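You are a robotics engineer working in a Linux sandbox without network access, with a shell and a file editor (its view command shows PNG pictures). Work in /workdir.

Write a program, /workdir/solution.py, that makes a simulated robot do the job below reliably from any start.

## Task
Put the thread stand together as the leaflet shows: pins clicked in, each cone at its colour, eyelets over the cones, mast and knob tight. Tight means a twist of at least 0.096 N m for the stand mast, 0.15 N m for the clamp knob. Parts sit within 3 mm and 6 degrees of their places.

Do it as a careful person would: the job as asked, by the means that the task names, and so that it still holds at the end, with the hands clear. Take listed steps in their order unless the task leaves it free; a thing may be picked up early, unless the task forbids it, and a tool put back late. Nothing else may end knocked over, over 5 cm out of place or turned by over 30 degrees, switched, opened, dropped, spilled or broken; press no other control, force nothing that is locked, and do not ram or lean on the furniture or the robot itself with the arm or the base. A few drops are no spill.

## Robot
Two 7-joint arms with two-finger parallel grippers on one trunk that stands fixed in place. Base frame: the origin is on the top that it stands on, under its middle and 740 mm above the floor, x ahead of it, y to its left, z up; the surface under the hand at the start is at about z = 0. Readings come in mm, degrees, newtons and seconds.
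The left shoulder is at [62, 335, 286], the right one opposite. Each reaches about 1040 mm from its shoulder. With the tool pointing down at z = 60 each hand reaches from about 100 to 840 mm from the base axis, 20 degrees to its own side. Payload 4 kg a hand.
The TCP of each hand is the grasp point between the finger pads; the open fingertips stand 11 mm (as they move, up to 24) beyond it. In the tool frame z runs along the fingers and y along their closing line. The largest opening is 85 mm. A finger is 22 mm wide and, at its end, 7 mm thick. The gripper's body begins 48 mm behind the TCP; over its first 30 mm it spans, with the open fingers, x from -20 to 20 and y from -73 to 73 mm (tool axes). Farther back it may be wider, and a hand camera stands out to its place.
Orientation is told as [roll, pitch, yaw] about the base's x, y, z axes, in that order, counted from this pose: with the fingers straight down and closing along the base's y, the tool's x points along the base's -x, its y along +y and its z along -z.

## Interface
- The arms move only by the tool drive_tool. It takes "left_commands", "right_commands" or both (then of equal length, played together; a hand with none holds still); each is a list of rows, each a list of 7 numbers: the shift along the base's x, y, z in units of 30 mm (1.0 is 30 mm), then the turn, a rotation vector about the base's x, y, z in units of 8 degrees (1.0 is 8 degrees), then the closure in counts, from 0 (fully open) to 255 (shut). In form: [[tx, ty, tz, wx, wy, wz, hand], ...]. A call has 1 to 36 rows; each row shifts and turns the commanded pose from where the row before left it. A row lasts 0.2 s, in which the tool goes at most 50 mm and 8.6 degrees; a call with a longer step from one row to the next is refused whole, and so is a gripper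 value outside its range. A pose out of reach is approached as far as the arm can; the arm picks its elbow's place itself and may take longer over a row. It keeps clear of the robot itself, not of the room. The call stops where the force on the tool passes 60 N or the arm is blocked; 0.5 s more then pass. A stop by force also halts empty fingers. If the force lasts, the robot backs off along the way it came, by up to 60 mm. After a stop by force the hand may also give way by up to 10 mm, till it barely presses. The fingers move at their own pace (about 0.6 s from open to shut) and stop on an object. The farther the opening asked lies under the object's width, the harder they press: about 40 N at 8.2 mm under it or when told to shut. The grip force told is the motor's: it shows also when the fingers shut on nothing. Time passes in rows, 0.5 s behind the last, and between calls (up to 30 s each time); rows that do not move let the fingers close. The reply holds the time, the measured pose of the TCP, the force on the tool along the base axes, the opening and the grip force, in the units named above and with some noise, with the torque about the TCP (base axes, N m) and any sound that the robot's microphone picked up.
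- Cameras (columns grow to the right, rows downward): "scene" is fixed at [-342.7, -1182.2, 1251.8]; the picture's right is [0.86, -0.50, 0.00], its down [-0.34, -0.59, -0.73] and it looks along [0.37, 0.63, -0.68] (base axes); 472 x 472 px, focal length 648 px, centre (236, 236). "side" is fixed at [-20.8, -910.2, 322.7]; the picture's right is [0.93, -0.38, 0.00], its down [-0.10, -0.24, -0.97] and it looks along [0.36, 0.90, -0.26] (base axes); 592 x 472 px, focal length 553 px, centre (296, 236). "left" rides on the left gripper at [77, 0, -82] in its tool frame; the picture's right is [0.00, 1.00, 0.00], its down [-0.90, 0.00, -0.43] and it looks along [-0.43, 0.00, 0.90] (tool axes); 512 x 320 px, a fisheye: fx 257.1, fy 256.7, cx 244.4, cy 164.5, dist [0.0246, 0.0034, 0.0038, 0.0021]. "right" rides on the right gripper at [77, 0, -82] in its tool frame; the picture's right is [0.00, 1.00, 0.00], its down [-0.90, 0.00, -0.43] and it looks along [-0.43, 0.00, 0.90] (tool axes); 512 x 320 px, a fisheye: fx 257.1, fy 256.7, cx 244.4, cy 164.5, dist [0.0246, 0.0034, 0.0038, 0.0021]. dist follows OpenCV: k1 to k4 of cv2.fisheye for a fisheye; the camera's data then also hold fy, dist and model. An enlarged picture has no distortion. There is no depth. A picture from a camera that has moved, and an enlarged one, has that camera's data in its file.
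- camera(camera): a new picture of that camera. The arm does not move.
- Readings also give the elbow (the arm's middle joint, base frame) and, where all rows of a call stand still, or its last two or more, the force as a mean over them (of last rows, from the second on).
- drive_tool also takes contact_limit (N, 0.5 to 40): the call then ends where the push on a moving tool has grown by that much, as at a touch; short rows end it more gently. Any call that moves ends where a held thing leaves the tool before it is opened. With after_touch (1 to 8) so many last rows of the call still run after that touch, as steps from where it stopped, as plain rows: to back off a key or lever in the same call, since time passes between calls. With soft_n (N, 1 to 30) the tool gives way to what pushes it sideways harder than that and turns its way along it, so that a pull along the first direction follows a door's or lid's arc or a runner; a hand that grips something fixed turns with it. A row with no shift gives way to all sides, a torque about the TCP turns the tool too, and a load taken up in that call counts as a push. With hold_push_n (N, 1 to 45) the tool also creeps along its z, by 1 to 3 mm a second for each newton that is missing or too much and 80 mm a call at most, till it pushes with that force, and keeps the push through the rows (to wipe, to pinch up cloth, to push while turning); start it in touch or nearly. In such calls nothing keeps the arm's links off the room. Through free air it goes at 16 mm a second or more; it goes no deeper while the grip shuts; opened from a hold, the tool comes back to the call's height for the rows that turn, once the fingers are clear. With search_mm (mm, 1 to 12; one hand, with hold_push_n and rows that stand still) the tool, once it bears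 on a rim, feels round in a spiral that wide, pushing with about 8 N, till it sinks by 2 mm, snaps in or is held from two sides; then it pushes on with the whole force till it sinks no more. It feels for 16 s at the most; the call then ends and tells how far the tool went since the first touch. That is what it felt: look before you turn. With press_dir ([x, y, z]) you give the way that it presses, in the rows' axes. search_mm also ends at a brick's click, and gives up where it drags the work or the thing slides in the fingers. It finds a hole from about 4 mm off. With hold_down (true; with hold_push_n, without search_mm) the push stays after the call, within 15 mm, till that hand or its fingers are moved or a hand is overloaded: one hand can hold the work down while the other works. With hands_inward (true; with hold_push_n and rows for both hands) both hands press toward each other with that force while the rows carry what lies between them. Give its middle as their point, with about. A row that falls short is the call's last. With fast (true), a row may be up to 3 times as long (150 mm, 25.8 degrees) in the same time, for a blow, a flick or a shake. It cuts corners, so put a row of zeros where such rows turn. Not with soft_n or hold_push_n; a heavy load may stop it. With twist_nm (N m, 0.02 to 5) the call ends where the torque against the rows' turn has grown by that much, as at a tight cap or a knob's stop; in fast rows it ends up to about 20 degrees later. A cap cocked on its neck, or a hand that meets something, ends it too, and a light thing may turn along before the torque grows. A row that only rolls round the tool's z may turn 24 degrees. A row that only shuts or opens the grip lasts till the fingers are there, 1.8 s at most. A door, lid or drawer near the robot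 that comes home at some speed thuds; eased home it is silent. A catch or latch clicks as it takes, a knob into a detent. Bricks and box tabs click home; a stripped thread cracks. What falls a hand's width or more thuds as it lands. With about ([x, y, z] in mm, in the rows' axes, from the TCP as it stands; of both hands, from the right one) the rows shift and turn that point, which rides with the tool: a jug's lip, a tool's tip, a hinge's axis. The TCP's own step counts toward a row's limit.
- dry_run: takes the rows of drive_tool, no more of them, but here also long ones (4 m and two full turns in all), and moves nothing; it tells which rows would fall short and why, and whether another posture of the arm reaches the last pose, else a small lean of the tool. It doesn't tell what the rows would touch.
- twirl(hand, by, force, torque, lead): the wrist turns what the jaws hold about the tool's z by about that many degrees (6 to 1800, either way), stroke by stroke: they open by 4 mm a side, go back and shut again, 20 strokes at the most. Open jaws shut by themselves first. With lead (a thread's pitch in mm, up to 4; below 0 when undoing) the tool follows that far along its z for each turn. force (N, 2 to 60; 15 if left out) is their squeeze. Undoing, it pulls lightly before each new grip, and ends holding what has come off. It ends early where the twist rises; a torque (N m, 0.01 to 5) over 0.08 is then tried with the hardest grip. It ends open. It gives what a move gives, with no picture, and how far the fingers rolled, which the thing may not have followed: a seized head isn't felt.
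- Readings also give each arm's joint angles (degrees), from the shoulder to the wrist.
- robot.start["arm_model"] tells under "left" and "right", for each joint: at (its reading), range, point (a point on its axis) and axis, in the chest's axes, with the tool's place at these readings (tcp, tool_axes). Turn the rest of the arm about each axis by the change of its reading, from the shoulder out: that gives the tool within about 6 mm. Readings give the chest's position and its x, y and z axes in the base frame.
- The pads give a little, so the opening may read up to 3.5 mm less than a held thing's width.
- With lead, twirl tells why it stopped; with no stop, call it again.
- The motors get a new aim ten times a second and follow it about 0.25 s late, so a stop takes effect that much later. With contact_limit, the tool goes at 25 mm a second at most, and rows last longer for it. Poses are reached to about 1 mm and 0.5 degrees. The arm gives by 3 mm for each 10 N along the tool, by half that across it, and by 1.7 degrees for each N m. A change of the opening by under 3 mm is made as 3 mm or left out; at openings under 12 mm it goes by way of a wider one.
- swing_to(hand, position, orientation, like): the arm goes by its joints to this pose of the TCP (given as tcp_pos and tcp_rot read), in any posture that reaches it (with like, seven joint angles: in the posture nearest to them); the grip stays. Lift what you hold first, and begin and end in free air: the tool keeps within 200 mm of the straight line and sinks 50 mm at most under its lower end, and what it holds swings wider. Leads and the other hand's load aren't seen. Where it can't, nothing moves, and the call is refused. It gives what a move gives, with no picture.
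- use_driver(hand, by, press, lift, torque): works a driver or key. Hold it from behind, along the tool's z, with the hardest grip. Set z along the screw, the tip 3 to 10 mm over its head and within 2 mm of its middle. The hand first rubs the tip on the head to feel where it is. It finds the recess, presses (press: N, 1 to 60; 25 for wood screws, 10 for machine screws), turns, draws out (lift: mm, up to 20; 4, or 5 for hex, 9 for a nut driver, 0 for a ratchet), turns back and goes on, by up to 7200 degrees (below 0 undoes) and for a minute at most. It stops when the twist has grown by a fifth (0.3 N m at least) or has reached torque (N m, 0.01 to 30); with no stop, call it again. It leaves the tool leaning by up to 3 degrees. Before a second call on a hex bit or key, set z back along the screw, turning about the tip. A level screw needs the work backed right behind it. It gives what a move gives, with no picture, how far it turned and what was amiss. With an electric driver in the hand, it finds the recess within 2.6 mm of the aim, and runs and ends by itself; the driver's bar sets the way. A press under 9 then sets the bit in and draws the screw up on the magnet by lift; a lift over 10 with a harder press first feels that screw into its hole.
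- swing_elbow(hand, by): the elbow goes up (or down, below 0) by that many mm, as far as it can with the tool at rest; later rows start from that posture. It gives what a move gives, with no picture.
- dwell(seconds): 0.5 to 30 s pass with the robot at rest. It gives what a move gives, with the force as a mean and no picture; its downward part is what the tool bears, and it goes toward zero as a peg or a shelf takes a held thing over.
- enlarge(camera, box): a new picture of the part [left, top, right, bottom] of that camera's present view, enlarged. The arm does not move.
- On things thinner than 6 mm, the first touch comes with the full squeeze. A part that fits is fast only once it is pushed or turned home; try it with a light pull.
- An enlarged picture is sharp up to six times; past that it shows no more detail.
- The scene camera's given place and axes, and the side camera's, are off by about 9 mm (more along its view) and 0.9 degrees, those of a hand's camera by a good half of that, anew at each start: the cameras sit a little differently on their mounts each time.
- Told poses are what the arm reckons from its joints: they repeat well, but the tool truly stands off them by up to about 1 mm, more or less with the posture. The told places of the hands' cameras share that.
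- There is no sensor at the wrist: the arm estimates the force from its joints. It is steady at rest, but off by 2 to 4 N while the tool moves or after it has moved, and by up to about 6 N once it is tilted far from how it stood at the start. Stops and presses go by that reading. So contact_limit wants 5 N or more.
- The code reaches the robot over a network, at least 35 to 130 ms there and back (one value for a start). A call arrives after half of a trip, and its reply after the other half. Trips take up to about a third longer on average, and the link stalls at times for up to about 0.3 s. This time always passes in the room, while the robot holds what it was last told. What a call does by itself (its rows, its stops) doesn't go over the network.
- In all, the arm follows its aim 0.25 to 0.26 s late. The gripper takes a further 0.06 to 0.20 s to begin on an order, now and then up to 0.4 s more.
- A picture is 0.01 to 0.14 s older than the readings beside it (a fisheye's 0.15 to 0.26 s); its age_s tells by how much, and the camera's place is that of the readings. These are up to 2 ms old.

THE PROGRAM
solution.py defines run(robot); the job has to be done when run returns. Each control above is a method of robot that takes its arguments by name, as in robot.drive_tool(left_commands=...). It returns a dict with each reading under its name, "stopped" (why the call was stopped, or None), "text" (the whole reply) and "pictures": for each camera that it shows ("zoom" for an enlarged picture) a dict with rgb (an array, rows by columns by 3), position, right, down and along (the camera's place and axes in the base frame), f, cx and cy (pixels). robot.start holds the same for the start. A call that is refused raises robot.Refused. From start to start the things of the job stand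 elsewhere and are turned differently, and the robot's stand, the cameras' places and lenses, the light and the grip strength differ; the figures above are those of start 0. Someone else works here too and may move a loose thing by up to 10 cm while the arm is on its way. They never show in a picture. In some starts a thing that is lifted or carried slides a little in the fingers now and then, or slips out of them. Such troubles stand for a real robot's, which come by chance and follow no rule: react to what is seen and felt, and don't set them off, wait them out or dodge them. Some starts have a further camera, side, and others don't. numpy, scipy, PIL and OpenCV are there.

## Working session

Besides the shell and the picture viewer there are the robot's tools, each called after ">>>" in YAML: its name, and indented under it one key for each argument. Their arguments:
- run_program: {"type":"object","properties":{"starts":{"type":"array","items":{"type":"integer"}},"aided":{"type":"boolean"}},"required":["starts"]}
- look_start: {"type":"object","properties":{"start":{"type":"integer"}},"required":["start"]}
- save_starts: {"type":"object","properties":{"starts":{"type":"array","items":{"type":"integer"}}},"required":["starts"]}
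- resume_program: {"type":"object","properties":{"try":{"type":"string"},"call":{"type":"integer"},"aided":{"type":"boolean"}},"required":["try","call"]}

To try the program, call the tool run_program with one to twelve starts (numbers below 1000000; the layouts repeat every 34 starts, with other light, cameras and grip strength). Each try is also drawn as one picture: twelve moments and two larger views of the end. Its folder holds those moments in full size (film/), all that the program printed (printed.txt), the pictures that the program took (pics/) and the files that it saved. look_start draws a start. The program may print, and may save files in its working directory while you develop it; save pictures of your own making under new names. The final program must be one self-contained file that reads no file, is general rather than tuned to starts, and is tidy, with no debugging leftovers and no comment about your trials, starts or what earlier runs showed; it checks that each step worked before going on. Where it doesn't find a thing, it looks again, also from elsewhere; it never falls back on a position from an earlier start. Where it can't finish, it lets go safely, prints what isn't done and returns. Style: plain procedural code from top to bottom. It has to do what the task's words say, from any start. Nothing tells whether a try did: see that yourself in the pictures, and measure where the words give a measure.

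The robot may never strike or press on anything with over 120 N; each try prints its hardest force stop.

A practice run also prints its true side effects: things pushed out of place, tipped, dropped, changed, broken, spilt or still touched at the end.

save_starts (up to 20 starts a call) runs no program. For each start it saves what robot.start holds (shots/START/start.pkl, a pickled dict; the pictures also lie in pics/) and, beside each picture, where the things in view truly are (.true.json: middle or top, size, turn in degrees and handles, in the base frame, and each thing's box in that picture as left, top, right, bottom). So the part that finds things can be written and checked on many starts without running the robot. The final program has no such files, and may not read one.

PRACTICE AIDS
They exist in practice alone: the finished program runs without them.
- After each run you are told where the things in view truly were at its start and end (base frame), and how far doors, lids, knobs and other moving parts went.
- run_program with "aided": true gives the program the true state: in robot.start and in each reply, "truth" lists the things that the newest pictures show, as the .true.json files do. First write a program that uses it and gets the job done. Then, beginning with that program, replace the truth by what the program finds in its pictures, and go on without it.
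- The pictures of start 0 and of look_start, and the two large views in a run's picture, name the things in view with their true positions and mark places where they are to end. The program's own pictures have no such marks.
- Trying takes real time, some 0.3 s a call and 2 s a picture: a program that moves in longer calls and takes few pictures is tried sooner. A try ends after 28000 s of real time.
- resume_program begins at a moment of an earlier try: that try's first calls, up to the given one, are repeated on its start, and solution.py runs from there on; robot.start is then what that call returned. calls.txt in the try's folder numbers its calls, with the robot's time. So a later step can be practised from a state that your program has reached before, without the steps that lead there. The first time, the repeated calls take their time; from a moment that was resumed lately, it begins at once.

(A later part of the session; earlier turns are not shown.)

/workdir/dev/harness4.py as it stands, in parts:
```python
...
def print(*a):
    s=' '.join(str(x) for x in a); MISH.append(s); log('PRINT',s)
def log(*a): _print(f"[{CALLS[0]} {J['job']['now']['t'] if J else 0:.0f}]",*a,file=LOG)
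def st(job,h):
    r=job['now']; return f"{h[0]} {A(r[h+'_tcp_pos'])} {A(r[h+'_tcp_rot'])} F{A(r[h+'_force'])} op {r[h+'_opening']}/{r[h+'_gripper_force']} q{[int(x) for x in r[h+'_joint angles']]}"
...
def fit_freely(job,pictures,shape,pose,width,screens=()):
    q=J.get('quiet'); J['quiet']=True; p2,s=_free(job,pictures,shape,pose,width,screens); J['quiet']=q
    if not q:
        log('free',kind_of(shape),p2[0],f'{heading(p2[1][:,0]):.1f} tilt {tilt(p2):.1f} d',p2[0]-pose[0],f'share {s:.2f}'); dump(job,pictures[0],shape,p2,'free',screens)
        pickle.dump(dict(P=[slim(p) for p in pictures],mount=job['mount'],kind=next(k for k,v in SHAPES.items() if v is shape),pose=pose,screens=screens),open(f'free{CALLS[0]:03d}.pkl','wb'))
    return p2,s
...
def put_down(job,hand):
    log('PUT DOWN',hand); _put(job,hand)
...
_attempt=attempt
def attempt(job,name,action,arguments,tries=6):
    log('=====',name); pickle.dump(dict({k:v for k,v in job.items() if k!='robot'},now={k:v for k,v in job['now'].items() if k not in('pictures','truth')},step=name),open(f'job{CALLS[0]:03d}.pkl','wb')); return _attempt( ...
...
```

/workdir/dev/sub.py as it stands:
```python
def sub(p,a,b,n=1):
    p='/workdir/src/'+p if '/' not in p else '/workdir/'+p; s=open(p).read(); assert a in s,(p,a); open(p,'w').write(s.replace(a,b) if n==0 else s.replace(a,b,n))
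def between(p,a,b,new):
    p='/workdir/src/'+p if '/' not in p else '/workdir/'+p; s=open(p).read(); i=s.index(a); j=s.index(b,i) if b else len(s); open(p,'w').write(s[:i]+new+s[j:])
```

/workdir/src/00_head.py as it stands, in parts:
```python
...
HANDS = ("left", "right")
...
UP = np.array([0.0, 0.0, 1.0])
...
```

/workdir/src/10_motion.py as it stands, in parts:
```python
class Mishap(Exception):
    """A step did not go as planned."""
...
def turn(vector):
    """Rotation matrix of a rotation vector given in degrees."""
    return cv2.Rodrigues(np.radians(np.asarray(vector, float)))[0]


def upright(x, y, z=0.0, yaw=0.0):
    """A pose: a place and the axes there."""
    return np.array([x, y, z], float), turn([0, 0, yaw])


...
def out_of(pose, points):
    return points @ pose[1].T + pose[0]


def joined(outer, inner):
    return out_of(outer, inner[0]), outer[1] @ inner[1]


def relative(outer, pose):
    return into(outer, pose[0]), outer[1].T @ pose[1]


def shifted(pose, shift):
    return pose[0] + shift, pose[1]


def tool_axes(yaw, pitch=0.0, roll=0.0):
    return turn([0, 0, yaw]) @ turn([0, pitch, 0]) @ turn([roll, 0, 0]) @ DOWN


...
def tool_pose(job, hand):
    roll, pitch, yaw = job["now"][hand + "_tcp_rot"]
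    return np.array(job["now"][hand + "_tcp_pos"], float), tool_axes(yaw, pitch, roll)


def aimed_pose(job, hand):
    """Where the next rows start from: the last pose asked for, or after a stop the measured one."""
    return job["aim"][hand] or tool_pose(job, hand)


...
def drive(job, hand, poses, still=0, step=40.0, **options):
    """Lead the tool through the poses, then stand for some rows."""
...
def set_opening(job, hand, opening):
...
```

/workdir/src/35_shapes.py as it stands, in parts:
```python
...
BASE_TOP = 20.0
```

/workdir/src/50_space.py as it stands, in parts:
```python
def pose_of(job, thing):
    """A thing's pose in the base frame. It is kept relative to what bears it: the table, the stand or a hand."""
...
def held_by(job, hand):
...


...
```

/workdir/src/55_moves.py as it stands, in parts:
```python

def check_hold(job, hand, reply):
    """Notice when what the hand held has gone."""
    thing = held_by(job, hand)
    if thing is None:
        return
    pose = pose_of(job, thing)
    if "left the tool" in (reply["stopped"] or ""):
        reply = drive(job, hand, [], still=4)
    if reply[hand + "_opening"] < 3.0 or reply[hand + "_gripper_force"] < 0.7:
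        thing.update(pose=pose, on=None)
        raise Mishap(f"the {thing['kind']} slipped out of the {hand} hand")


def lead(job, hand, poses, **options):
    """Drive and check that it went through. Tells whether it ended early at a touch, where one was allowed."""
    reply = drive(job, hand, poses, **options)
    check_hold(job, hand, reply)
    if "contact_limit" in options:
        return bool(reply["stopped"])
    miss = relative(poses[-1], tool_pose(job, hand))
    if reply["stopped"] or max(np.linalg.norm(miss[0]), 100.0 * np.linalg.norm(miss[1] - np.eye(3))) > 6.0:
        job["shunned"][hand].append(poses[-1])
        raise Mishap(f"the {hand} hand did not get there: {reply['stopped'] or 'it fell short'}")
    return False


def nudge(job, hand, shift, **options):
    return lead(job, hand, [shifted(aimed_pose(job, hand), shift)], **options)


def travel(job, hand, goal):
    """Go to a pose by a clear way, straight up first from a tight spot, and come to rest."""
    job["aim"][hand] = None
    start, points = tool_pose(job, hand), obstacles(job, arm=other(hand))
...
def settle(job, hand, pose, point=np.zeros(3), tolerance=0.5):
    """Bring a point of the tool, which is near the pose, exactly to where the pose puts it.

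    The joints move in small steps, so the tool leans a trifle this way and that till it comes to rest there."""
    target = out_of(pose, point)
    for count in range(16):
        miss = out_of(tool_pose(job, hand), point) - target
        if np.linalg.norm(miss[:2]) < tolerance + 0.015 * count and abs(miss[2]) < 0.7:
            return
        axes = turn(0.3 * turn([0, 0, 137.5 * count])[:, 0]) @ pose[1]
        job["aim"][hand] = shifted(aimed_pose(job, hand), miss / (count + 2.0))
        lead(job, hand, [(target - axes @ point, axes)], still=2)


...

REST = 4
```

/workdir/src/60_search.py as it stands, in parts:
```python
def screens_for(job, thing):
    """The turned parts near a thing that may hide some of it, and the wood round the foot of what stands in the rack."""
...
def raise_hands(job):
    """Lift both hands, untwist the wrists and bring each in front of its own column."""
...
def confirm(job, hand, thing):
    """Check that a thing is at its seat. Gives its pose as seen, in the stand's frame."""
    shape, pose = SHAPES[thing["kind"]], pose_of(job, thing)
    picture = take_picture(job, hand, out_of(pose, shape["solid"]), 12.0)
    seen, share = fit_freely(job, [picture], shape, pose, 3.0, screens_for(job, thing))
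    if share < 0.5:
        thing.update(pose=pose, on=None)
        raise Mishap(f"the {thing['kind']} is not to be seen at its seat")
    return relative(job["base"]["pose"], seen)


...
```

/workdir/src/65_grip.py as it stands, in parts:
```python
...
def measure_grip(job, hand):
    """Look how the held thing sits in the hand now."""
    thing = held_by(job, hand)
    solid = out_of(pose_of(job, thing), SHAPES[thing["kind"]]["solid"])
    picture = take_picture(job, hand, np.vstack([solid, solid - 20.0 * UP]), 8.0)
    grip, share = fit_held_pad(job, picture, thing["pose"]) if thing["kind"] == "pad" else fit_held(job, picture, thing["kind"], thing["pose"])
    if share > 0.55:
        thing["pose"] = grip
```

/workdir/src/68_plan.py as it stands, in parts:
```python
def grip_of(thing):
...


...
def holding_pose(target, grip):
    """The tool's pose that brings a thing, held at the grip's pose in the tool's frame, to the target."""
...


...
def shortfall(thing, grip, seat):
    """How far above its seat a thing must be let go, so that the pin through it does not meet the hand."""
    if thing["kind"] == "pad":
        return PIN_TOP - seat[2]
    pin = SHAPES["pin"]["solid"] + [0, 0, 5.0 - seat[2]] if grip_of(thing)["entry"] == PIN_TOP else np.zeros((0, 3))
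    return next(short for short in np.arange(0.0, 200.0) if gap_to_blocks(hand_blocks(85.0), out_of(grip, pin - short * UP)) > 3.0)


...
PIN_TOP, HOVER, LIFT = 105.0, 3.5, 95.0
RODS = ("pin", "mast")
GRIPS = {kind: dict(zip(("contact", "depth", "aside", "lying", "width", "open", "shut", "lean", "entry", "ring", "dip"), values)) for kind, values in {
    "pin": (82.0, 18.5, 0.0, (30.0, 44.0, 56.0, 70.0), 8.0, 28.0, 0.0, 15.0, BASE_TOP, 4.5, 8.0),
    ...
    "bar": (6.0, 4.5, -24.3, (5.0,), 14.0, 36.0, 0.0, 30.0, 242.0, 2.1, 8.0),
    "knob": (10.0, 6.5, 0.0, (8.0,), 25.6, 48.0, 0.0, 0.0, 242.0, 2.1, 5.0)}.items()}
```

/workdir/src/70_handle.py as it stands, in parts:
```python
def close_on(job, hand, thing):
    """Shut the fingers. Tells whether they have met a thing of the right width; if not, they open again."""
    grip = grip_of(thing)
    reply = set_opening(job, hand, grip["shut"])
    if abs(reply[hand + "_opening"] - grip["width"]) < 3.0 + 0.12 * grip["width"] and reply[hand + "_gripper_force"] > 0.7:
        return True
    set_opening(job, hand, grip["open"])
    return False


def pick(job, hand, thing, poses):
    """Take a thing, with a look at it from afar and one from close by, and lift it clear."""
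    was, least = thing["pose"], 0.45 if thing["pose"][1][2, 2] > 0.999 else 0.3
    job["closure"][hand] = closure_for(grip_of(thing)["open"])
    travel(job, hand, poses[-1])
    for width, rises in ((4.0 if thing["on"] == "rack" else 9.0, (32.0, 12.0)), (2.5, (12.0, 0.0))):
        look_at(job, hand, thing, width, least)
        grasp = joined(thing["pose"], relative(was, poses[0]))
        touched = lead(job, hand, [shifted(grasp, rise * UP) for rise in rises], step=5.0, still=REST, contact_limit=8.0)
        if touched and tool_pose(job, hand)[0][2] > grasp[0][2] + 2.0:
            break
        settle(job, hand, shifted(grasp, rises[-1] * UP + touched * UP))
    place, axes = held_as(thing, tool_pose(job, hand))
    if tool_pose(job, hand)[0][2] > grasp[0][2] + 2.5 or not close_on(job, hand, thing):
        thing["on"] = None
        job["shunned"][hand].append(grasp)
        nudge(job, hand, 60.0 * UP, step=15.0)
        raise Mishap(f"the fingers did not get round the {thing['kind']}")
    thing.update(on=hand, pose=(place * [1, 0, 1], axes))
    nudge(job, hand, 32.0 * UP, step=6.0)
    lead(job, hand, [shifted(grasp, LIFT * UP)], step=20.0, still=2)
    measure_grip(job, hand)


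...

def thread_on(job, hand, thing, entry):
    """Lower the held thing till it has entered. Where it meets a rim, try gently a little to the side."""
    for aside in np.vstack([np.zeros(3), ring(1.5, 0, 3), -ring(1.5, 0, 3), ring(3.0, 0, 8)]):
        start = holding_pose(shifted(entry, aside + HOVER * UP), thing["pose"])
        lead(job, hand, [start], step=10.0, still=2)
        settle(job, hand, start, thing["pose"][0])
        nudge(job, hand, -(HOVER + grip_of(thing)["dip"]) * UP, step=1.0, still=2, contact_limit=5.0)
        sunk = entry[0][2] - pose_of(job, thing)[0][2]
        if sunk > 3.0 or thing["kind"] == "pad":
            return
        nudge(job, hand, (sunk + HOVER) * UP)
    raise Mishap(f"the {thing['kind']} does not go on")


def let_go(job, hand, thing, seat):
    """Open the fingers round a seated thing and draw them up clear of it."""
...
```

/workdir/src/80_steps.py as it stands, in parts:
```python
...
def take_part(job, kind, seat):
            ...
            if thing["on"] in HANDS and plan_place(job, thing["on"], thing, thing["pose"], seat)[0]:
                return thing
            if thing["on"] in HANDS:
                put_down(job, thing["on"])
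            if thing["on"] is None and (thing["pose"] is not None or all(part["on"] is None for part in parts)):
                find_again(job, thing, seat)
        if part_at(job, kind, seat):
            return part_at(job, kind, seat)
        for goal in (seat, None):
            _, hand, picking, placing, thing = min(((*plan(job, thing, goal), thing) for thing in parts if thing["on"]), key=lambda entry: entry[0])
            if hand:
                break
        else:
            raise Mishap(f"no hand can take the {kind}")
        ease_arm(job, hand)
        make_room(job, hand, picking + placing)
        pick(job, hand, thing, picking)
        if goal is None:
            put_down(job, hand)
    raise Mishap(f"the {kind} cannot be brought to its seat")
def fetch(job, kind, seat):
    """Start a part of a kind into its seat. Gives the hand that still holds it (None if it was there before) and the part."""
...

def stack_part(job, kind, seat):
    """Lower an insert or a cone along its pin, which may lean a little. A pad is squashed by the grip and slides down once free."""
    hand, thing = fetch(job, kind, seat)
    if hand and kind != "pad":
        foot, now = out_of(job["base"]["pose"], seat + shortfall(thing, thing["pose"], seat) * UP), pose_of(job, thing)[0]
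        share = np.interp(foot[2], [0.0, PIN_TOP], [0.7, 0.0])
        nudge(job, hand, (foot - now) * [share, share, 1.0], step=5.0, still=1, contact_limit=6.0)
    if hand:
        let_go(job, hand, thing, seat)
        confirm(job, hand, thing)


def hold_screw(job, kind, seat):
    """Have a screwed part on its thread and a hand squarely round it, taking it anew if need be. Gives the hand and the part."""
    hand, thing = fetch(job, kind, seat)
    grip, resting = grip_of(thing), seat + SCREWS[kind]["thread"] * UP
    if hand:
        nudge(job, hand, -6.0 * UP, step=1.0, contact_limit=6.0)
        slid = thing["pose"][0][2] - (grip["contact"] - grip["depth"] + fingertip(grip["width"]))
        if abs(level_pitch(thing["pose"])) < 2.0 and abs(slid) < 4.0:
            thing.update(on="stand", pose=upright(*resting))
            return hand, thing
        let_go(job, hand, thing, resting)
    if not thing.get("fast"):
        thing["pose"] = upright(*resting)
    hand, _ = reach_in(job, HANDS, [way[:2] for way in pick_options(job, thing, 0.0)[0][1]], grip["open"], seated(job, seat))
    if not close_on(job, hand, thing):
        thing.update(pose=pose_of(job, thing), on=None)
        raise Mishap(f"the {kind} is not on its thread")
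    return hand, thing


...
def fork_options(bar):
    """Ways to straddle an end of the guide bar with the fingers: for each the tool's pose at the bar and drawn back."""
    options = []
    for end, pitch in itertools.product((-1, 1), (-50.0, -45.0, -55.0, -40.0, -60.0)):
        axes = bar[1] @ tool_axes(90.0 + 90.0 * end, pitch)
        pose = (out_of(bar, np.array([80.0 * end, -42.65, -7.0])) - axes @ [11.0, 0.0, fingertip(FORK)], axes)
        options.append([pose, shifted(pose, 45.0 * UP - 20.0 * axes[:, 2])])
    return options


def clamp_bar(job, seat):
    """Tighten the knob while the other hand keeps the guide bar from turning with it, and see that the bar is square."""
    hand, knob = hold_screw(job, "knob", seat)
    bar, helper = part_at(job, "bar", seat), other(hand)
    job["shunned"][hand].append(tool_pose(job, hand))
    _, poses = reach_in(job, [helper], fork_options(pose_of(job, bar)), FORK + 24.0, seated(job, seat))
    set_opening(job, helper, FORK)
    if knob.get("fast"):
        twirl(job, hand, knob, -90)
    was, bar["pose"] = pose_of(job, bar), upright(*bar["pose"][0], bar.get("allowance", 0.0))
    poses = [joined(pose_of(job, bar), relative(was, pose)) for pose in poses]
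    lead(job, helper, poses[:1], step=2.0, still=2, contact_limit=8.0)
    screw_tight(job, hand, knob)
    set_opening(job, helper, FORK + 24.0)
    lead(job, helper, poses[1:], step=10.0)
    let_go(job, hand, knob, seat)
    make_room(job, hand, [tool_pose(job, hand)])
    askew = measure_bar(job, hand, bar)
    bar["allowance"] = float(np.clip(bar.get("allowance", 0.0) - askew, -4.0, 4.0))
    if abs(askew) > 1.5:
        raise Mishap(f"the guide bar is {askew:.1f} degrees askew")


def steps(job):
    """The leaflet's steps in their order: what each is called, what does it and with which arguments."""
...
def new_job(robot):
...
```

```bash
cd /workdir && for s in 8 13 15 16 29; do echo == $s; grep -h "BAR askew" runs/026_start$s/log.txt | cut -c1-150; awk '/===== the knob/{f=1} f' runs/026_start$s/log.txt | grep -E "fit base|drive.* (-4[0-9]|-5[0-9]|-60)\.[0-9 ] " | sed -E 's/ +/ /g; s/q\[.*//' | cut -c1-130 | tail -5; done
```

```text
== 8
[709 1344] BAR askew -0.71 [('stand base', None, 0), ('guide bar', None, 9)]
[780 1663] BAR askew 1.28 [('stand base', None, 0), ('guide bar', None, 0)]
[749 1429] fit base [320.5 -20.6 -0.4] -89.9 d [0.4 0.2 0. ] share 0.94
[762 1448] fit base [320.7 -18.4 -0.3] -90.1 d [0.2 2.2 0. ] share 0.87
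[763 1452] drive l [335.6 69.5 239.1] [ 0.1 -40.1 -90.6] F[-4. -0.2 -0.4] op 36.4/0.0 
[769 1459] drive l [333.5 69.2 239. ] [ 0.1 -40.1 -90.1] F[-3.9 0.1 0.6] op 13.6/0.1 
[779 1663] fit base [319.7 -20.2 -0.3] -90.0 d [-1. -1.7 0. ] share 0.77
== 13
[727 1294] BAR askew 0.41 [('stand base', None, 0), ('guide bar', None, 8)]
[769 1555] BAR askew 0.59 [('stand base', None, 0), ('guide bar', None, 0)]
[742 1326] fit base [320.8 29.9 -0.2] -89.9 d [-1.2 -1. 0. ] share 0.96
[751 1340] fit base [321.6 31.2 -0.1] -89.9 d [0.8 1.4 0. ] share 0.86
[752 1344] drive l [333.9 122.1 237.4] [ 0.2 -49.9 -89.7] F[ 2.3 0.3 -1.4] op 36.9/0.0 
[758 1352] drive l [334.8 122.7 237.3] [ 0.2 -49.9 -90.3] F[ 2. 0.1 -2.7] op 13.2/0.2 
[768 1555] fit base [320.7 29.6 -0.1] -90.0 d [-0.9 -1.5 0. ] share 1.00
== 15
[721 1401] BAR askew -0.07 [('stand base', None, 0), ('guide bar', None, 9)]
[789 1697] BAR askew 1.4 [('stand base', None, 0), ('guide bar', None, 0)]
[762 1486] fit base [274.9 129.9 -0.1] -89.1 d [0.1 0.7 0. ] share 1.00
[771 1500] fit base [274.9 129.1 0.1] -89.4 d [ 0. -0.8 0. ] share 0.76
[772 1504] drive l [287.1 218.5 239.1] [ 0.1 -45.1 -89.6] F[-0.3 -0.5 0.6] op 36.3/0.0 
[778 1512] drive l [287.8 218.7 237.7] [ 0.1 -45.1 -89.6] F[-1.4 -0.7 1. ] op 13.5/0.0 
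[788 1697] fit base [274.9 129.8 0.2] -89.2 d [-0. 0.6 0. ] share 1.00
== 16
[662 1242] BAR askew 0.67 [('stand base', None, 0), ('guide bar', None, 9)]
[738 1532] BAR askew -0.89 [('stand base', None, 0), ('guide bar', None, 0)]
[680 1282] fit base [313.8 80.4 -0.3] -86.3 d [-0.9 0.9 0. ] share 0.99
[720 1332] fit base [314.6 79.9 -0.1] -86.4 d [ 0.8 -0.6 0. ] share 0.83
[737 1532] fit base [313.9 80.2 0.1] -86.2 d [-0.8 0.5 0. ] share 0.92
== 29
[936 1608] BAR askew 0.07 [('stand base', None, 0), ('guide bar', None, 9)]
[1038 1985] BAR askew 0.91 [('stand base', None, 0), ('guide bar', None, 0)]
[1016 1758] fit base [220. 40.1 -0.4] -96.9 d [-0.4 -0.6 0. ] share 0.86
[1020 1769] fit base [220.2 41. -0.1] -96.7 d [0.2 0.9 0. ] share 0.84
[1021 1773] drive l [244.1 128. 238.9] [ -0.4 -44.8 -96.4] F[-0.3 -0.8 2.3] op 36.4/0.1 
[1027 1780] drive l [243.5 128.1 237.7] [ -0.4 -44.8 -96.5] F[-0.2 0.4 1.3] op 13.6/0.2 
[1037 1985] fit base [219.6 40. -0.2] -96.8 d [-0.5 -1. 0. ] share 0.99
```

```bash
cd /workdir && for s in 3 4 7 11 12; do echo == $s $(grep -h -i "askew\|bar " runs/024_start$s/log.txt | tail -1 | cut -c1-150); awk '/===== the knob/{f=1} f' runs/024_start$s/log.txt | grep -E "fit base|twirl|fit bar" | sed -E 's/ +/ /g; s/q\[.*//' | cut -c1-110 | tail -3; done; grep -A25 -i "at its end\|at the end" runs/026_start8/*.txt 2>/dev/null | head -5; ls runs/026_start8 | grep -v -E "pkl|jpg"
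```

```text
== 3 [607 1015] TRUE over bar off in tool [-2. 0.1 -0.3] tilt 0
[669 1166] twirl r [375.6 -21.4 261.1] [ 0.3 0.3 43.6] F[0.8 2.9 0.6] op 38.9/0.0 
[670 1228] twirl r [375.2 -21.9 257.9] [ 0. -0.5 13.8] F[ 0.5 2.1 -1.6] op 38.9/0.1 
[671 1292] twirl r [375.2 -22.6 256.1] [ -0.3 0.5 103.3] F[1.4 4. 0.2] op 38.9/0.0 
== 4 [561 964] TRUE over bar off in tool [0.1 0.4 0.6] tilt 0
[606 1097] twirl l [345.2 109.5 261.3] [ -0.5 -0.5 -23.5] F[0.6 0.4 1. ] op 38.8/0.0 
[607 1158] twirl l [345.6 109.6 259. ] [ -0.8 -0.5 -83.8] F[ 0.1 -1.8 0. ] op 38.8/0.1 
[608 1219] twirl l [346. 110. 257.5] [-0.3 1.3 24.9] F[-0.4 0.7 1.5] op 38.8/0.0 
== 7 [646 1108] TRUE over bar off in tool [-0.2 0.3 -0.4] tilt 0
[699 1248] twirl l [369.1 101.9 260.5] [ -0.2 -0.3 -33.7] F[-0.3 -0.5 0. ] op 38.5/0.0 
[700 1307] twirl l [369.1 102.1 258.5] [ -0.5 -0.7 -84.3] F[-1.5 -0.9 -1. ] op 38.5/0.0 
[701 1360] twirl l [368.6 102.1 258. ] [-0.9 0.7 -3.2] F[ 0.2 -1.3 -1.2] op 38.7/0.2 
== 11 [663 1080] TRUE over bar off in tool [ 0.9 -0.6 2.6] tilt 12
[746 1249] twirl r [188.2 88.8 260.9] [ 0.3 -0.4 85.7] F[-0.9 -0.9 1.2] op 38.7/0.0 
[747 1322] twirl r [188.7 89. 259.3] [ 0.1 -0.7 85.1] F[ 0.5 -0.2 3. ] op 38.7/0.1 
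[748 1379] twirl r [188.4 88.2 259.3] [ -1. 0.1 -124.9] F[ 1.3 -0.2 -0.2] op 38.7/0.2 
== 12 [576 1035] TRUE over bar off in tool [ 0.4 -0.3 -0.3] tilt 0
[614 1160] twirl r [380.2 -29.2 261.7] [ 0.8 -0.2 62.9] F[-0.3 2.4 0.2] op 38.5/0.0 
[615 1225] twirl r [379.9 -29.4 260.3] [ 1. 0.5 13.1] F[ 0.1 -0.2 0.7] op 38.5/0.1 
[616 1281] twirl r [380.4 -28.9 259.4] [ 0.2 -1.2 76.1] F[-1.5 0.6 0. ] op 38.8/0.1 
calls.txt
film
film.png
log.txt
pics
printed.txt
solution.py
```

```bash
cd /workdir && cat dev/sub.py
cat > dev/e1.py <<'E'
exec(open('/workdir/dev/sub.py').read())
between('src/55_moves.py','def check_hold(','def nudge(','''def check_hold(job, hand, reply):
    """Notice when what the hand held has gone. A pad is held so lightly that only a picture tells."""
    thing = held_by(job, hand)
    if thing is None:
        return
    pose = pose_of(job, thing)
    if "left the tool" in (reply["stopped"] or ""):
        reply = drive(job, hand, [], still=REST)
    slack = reply[hand + "_opening"] < 3.0 or reply[hand + "_gripper_force"] < SLACK_GRIP
    if slack and (thing["kind"] != "pad" or measure_grip(job, hand) < 0.55):
        thing.update(pose=pose, on=None)
        set_opening(job, hand, grip_of(thing)["open"] - 4.0)
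        raise Mishap(f"the {thing['kind']} slipped out of the {hand} hand")


def lead(job, hand, poses, **options):
    """Drive and check that it went through. Tells whether it ended early at a touch, where one was allowed."""
    for _ in range(4):
        reply = drive(job, hand, poses, **options)
        check_hold(job, hand, reply)
        if "left the tool" not in (reply["stopped"] or ""):
            break
        poses = poses[np.argmin([np.linalg.norm(pose[0] - tool_pose(job, hand)[0]) for pose in poses]):]
    if "contact_limit" in options:
        return bool(reply["stopped"])
    miss = relative(poses[-1], tool_pose(job, hand))
    if reply["stopped"] or max(np.linalg.norm(miss[0]), 100.0 * np.linalg.norm(miss[1] - np.eye(3))) > 6.0:
        job["shunned"][hand].append(poses[-1])
        raise Mishap(f"the {hand} hand did not get there: {reply['stopped'] or 'it fell short'}")
    return False


''')
sub('src/55_moves.py','for count in range(16):','for count in range(20):')
sub('src/55_moves.py','tolerance + 0.015 * count','tolerance + 0.025 * count')
sub('src/55_moves.py','REST = 4','REST = 4\nSLACK_GRIP = 0.6')
sub('src/65_grip.py','"""Look how the held thing sits in the hand now."""','"""Look how the held thing sits in the hand now. Gives the share of its edges that were met."""')
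sub('src/65_grip.py','''        thing["pose"] = grip
''','''        thing["pose"] = grip
    return share
''')
sub('src/68_plan.py','''    if thing["kind"] == "pad":
        return PIN_TOP - seat[2]
''','')
between('src/68_plan.py','GRIPS = {kind','    "knob": (10.0','''GRIPS = {kind: dict(zip(("contact", "depth", "aside", "lying", "width", "open", "lean", "entry", "ring", "dip"), values)) for kind, values in {
    "pin": (82.0, 18.5, 0.0, (30.0, 44.0, 56.0, 70.0), 8.0, 28.0, 15.0, BASE_TOP, 4.5, 8.0),
    "pad": (6.5, 5.0, 0.0, (4.5,), 43.0, 74.0, 40.0, PIN_TOP, 3.0, 6.5),
    "insert": (12.0, 6.0, 0.0, (10.0,), 34.0, 54.0, 40.0, PIN_TOP, 3.0, 8.0),
    "cone": (58.0, 6.0, 0.0, (42.0, 56.0), 46.8, 68.0, 40.0, PIN_TOP, None, 8.0),
    "mast": (180.0, 22.4, 0.0, (120.0, 150.0), 16.0, 36.0, 0.0, 34.0, 3.0, 7.0),
    "bar": (6.0, 4.5, -24.3, (5.0,), 14.0, 36.0, 30.0, 242.0, 2.1, 8.0),
''')
sub('src/68_plan.py','25.6, 48.0, 0.0, 0.0, 242.0','25.6, 48.0, 0.0, 242.0')
sub('src/70_handle.py','reply = set_opening(job, hand, grip["shut"])','reply = set_opening(job, hand, 0.0)')
sub('src/70_handle.py','''and reply[hand + "_gripper_force"] > 0.7:
        return True
    set_opening(job, hand, grip["open"])
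    return False
''','''and reply[hand + "_gripper_force"] > SLACK_GRIP:
        return True
    set_opening(job, hand, grip["open"])
    return False


def ease_grip(job, hand):
    """A firm grip squashes a pad's hole. Ease it, while the pad still lies, till it is only just held."""
    for count in range(4):
        if count:
            set_opening(job, hand, 0.0)
        reply = set_opening(job, hand, PAD_OPENING)
        if abs(reply[hand + "_opening"] - PAD_OPENING - 0.5) < 1.0 and reply[hand + "_gripper_force"] > 1.0:
            return
''')
sub('src/70_handle.py','''    thing.update(on=hand, pose=(place * [1, 0, 1], axes))
''','''    if thing["kind"] == "pad":
        ease_grip(job, hand)
    thing.update(on=hand, pose=(place * [1, 0, 1], axes))
''')
sub('src/70_handle.py','''        if sunk > 3.0 or thing["kind"] == "pad":
            return
        nudge(job, hand, (sunk + HOVER) * UP)
    raise Mishap(f"the {thing['kind']} does not go on")
''','''        if sunk > 3.0:
            return
        nudge(job, hand, (sunk + HOVER) * UP)
    raise Mishap(f"the {thing['kind']} does not go on")


def thread_pad(job, hand, pad, entry):
    """Put a pad over its pin's tip in one quick move and look whether it went on, or came loose there.

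    A miss shifts it in the fingers. The next try then aims a little to the side, if need be with a new grip."""
    was, misses = pad["pose"], pad.get("misses", 0)
    aside = np.r_[PAD_AIMS[misses % len(PAD_AIMS)] + [0.0, 0.35 * was[0][1]], 0.0]
    start = holding_pose(shifted(entry, holding_pose(entry, was)[1] @ aside * [1, 1, 0] + 1.5 * UP), was)
    lead(job, hand, [shifted(start, 0.5 * UP)], step=5.0, still=2)
    settle(job, hand, start, was[0], 0.2)
    reply = drive(job, hand, [shifted(aimed_pose(job, hand), -(1.5 + grip_of(pad)["dip"]) * UP)], still=2)
    share = measure_grip(job, hand)
    place, axes = pose_of(job, pad)
    if (entry[0][2] - place[2] > 2.5 and axes[2, 2] > 0.94) if share > 0.55 else reply[hand + "_gripper_force"] < SLACK_GRIP:
        pad["pose"] = was
        return
    pad["misses"] = misses + 1
    lead(job, hand, [shifted(start, 10.0 * UP)], step=2.0, still=REST)
    if misses % 2 or measure_grip(job, hand) < 0.9 or pose_of(job, pad)[1][2, 2] < 0.995:
        job["shunned"][hand].append(start)
        put_down(job, hand)
    raise Mishap("the pad missed its pin")
''')
open('src/70_handle.py','a').write('''

PAD_OPENING = 53.0
PAD_AIMS = np.array([(0.0, 0.0), (0.0, 0.9), (0.0, -0.9), (0.0, 0.0), (0.0, 1.6), (0.9, 0.0), (-0.9, 0.0)]) + [-0.25, 0.35]
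''')
sub('src/80_steps.py','''    thread_on(job, hand, thing, entry)
''','''    (thread_pad if kind == "pad" else thread_on)(job, hand, thing, entry)
''')
between('src/80_steps.py','def stack_part(','def hold_screw(','''def stack_part(job, kind, seat):
    """Lower a pad, an insert or a cone along its pin, which may lean a little, and see that it has come to its seat."""
    hand, thing = fetch(job, kind, seat)
    if not hand:
        return
    foot = out_of(job["base"]["pose"], seat + shortfall(thing, thing["pose"], seat) * UP)
    share = np.interp(foot[2], [0.0, PIN_TOP], [0.7, 0.0])
    way = (foot - out_of(aimed_pose(job, hand), thing["pose"][0])) * [share, share, 1.0]
    thing.update(on="stand", pose=upright(*seat))
    with contextlib.suppress(Mishap):
        nudge(job, hand, way, step=5.0, still=1, contact_limit=6.0)
        let_go(job, hand, thing, seat)
    confirm(job, hand, thing)


''')
sub('src/80_steps.py','''        for goal in (seat, None):
            _, hand, picking, placing, thing = min(((*plan(job, thing, goal), thing) for thing in parts if thing["on"]), key=lambda entry: entry[0])
''','''        for goal in (seat, None):
            plans = [(*plan(job, thing, goal), thing) for thing in parts if thing["on"]]
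            _, hand, picking, placing, thing = min(plans, key=lambda entry: entry[0], default=[None] * 5)
''')
sub('src/80_steps.py','-42.65, -7.0','-41.9, -7.0')
sub('src/80_steps.py','''    if abs(askew) > 1.5:
''','''    bar["tries"] = bar.get("tries", 0) + 1
    if abs(askew) > 0.7 + 0.4 * bar["tries"]:
''')
sub('src/80_steps.py','_gripper_force"] > 0.7','_gripper_force"] > 1.0')
sub('src/80_steps.py','tries=6):','tries=8):')
sub('src/60_search.py','''    seen, share = fit_freely(job, [picture], shape, pose, 3.0, screens_for(job, thing))
''','''    droops = (0.0, 8.5) if thing["kind"] == "bar" else (0.0,)
    seen, share = max((fit_freely(job, [picture], shape, joined(pose, (0.14 * droop * UP, turn([droop, 0, 0]))), 3.0, screens_for(job, thing))
                       for droop in droops), key=lambda entry: entry[1])
''')
E
python3 dev/e1.py && sed -i 's/def attempt(job,name,action,arguments,tries=6)/def attempt(job,name,action,arguments,tries=8)/' dev/harness4.py && cat >> dev/harness4.py <<'E'
_tp=thread_pad
def thread_pad(job,hand,pad,entry):
    m=pad.get('misses',0); y=pad['pose'][0][1]
    try: _tp(job,hand,pad,entry); log('PADTRY',hand,m,f"y {y:.1f} ok share {J['share']:.2f}",st(job,hand)[:60])
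    except Mishap as e: log('PADTRY',hand,m,f'y {y:.1f} MISS',e); raise
_ease=ease_grip
def ease_grip(job,hand):
    c=CALLS[0]; _ease(job,hand); log('  ease',CALLS[0]-c,job['now'][hand+'_opening'],job['now'][hand+'_gripper_force'])
E
cat > dev/x7.py <<'E'


_plan2=plan
def plan(job,thing,seat):
    global HANDS
    if thing['kind']=='pad' and seat is not None and not thing.get('misses') and int(abs(job['base']['pose'][0][1])+abs(seat[0])/40)%4!=0:
        keep=job['shunned']['right']; job['shunned']['right']=keep+[(thing['pose'][0]+20*UP,tool_axes(y)) for y in (0,90,180,270)]
        try: return _plan2(job,thing,seat)
        finally: job['shunned']['right']=keep
    return _plan2(job,thing,seat)
def dev_run(robot):
    job=new_job(robot); raise_hands(job); attempt(job,'look',survey,[0],1)
    for w in steps(job)[:8]:
        if not attempt(job,*w): print('FAILED',w[0]); break
E
./build.sh dev/harness4.py dev/x7.py
```

```text
def sub(p,a,b,n=1):
    p='/workdir/src/'+p if '/' not in p else '/workdir/'+p; s=open(p).read(); assert a in s,(p,a); open(p,'w').write(s.replace(a,b) if n==0 else s.replace(a,b,n))
def between(p,a,b,new):
    p='/workdir/src/'+p if '/' not in p else '/workdir/'+p; s=open(p).read(); i=s.index(a); j=s.index(b,i) if b else len(s); open(p,'w').write(s[:i]+new+s[j:])
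1913 solution.py
```

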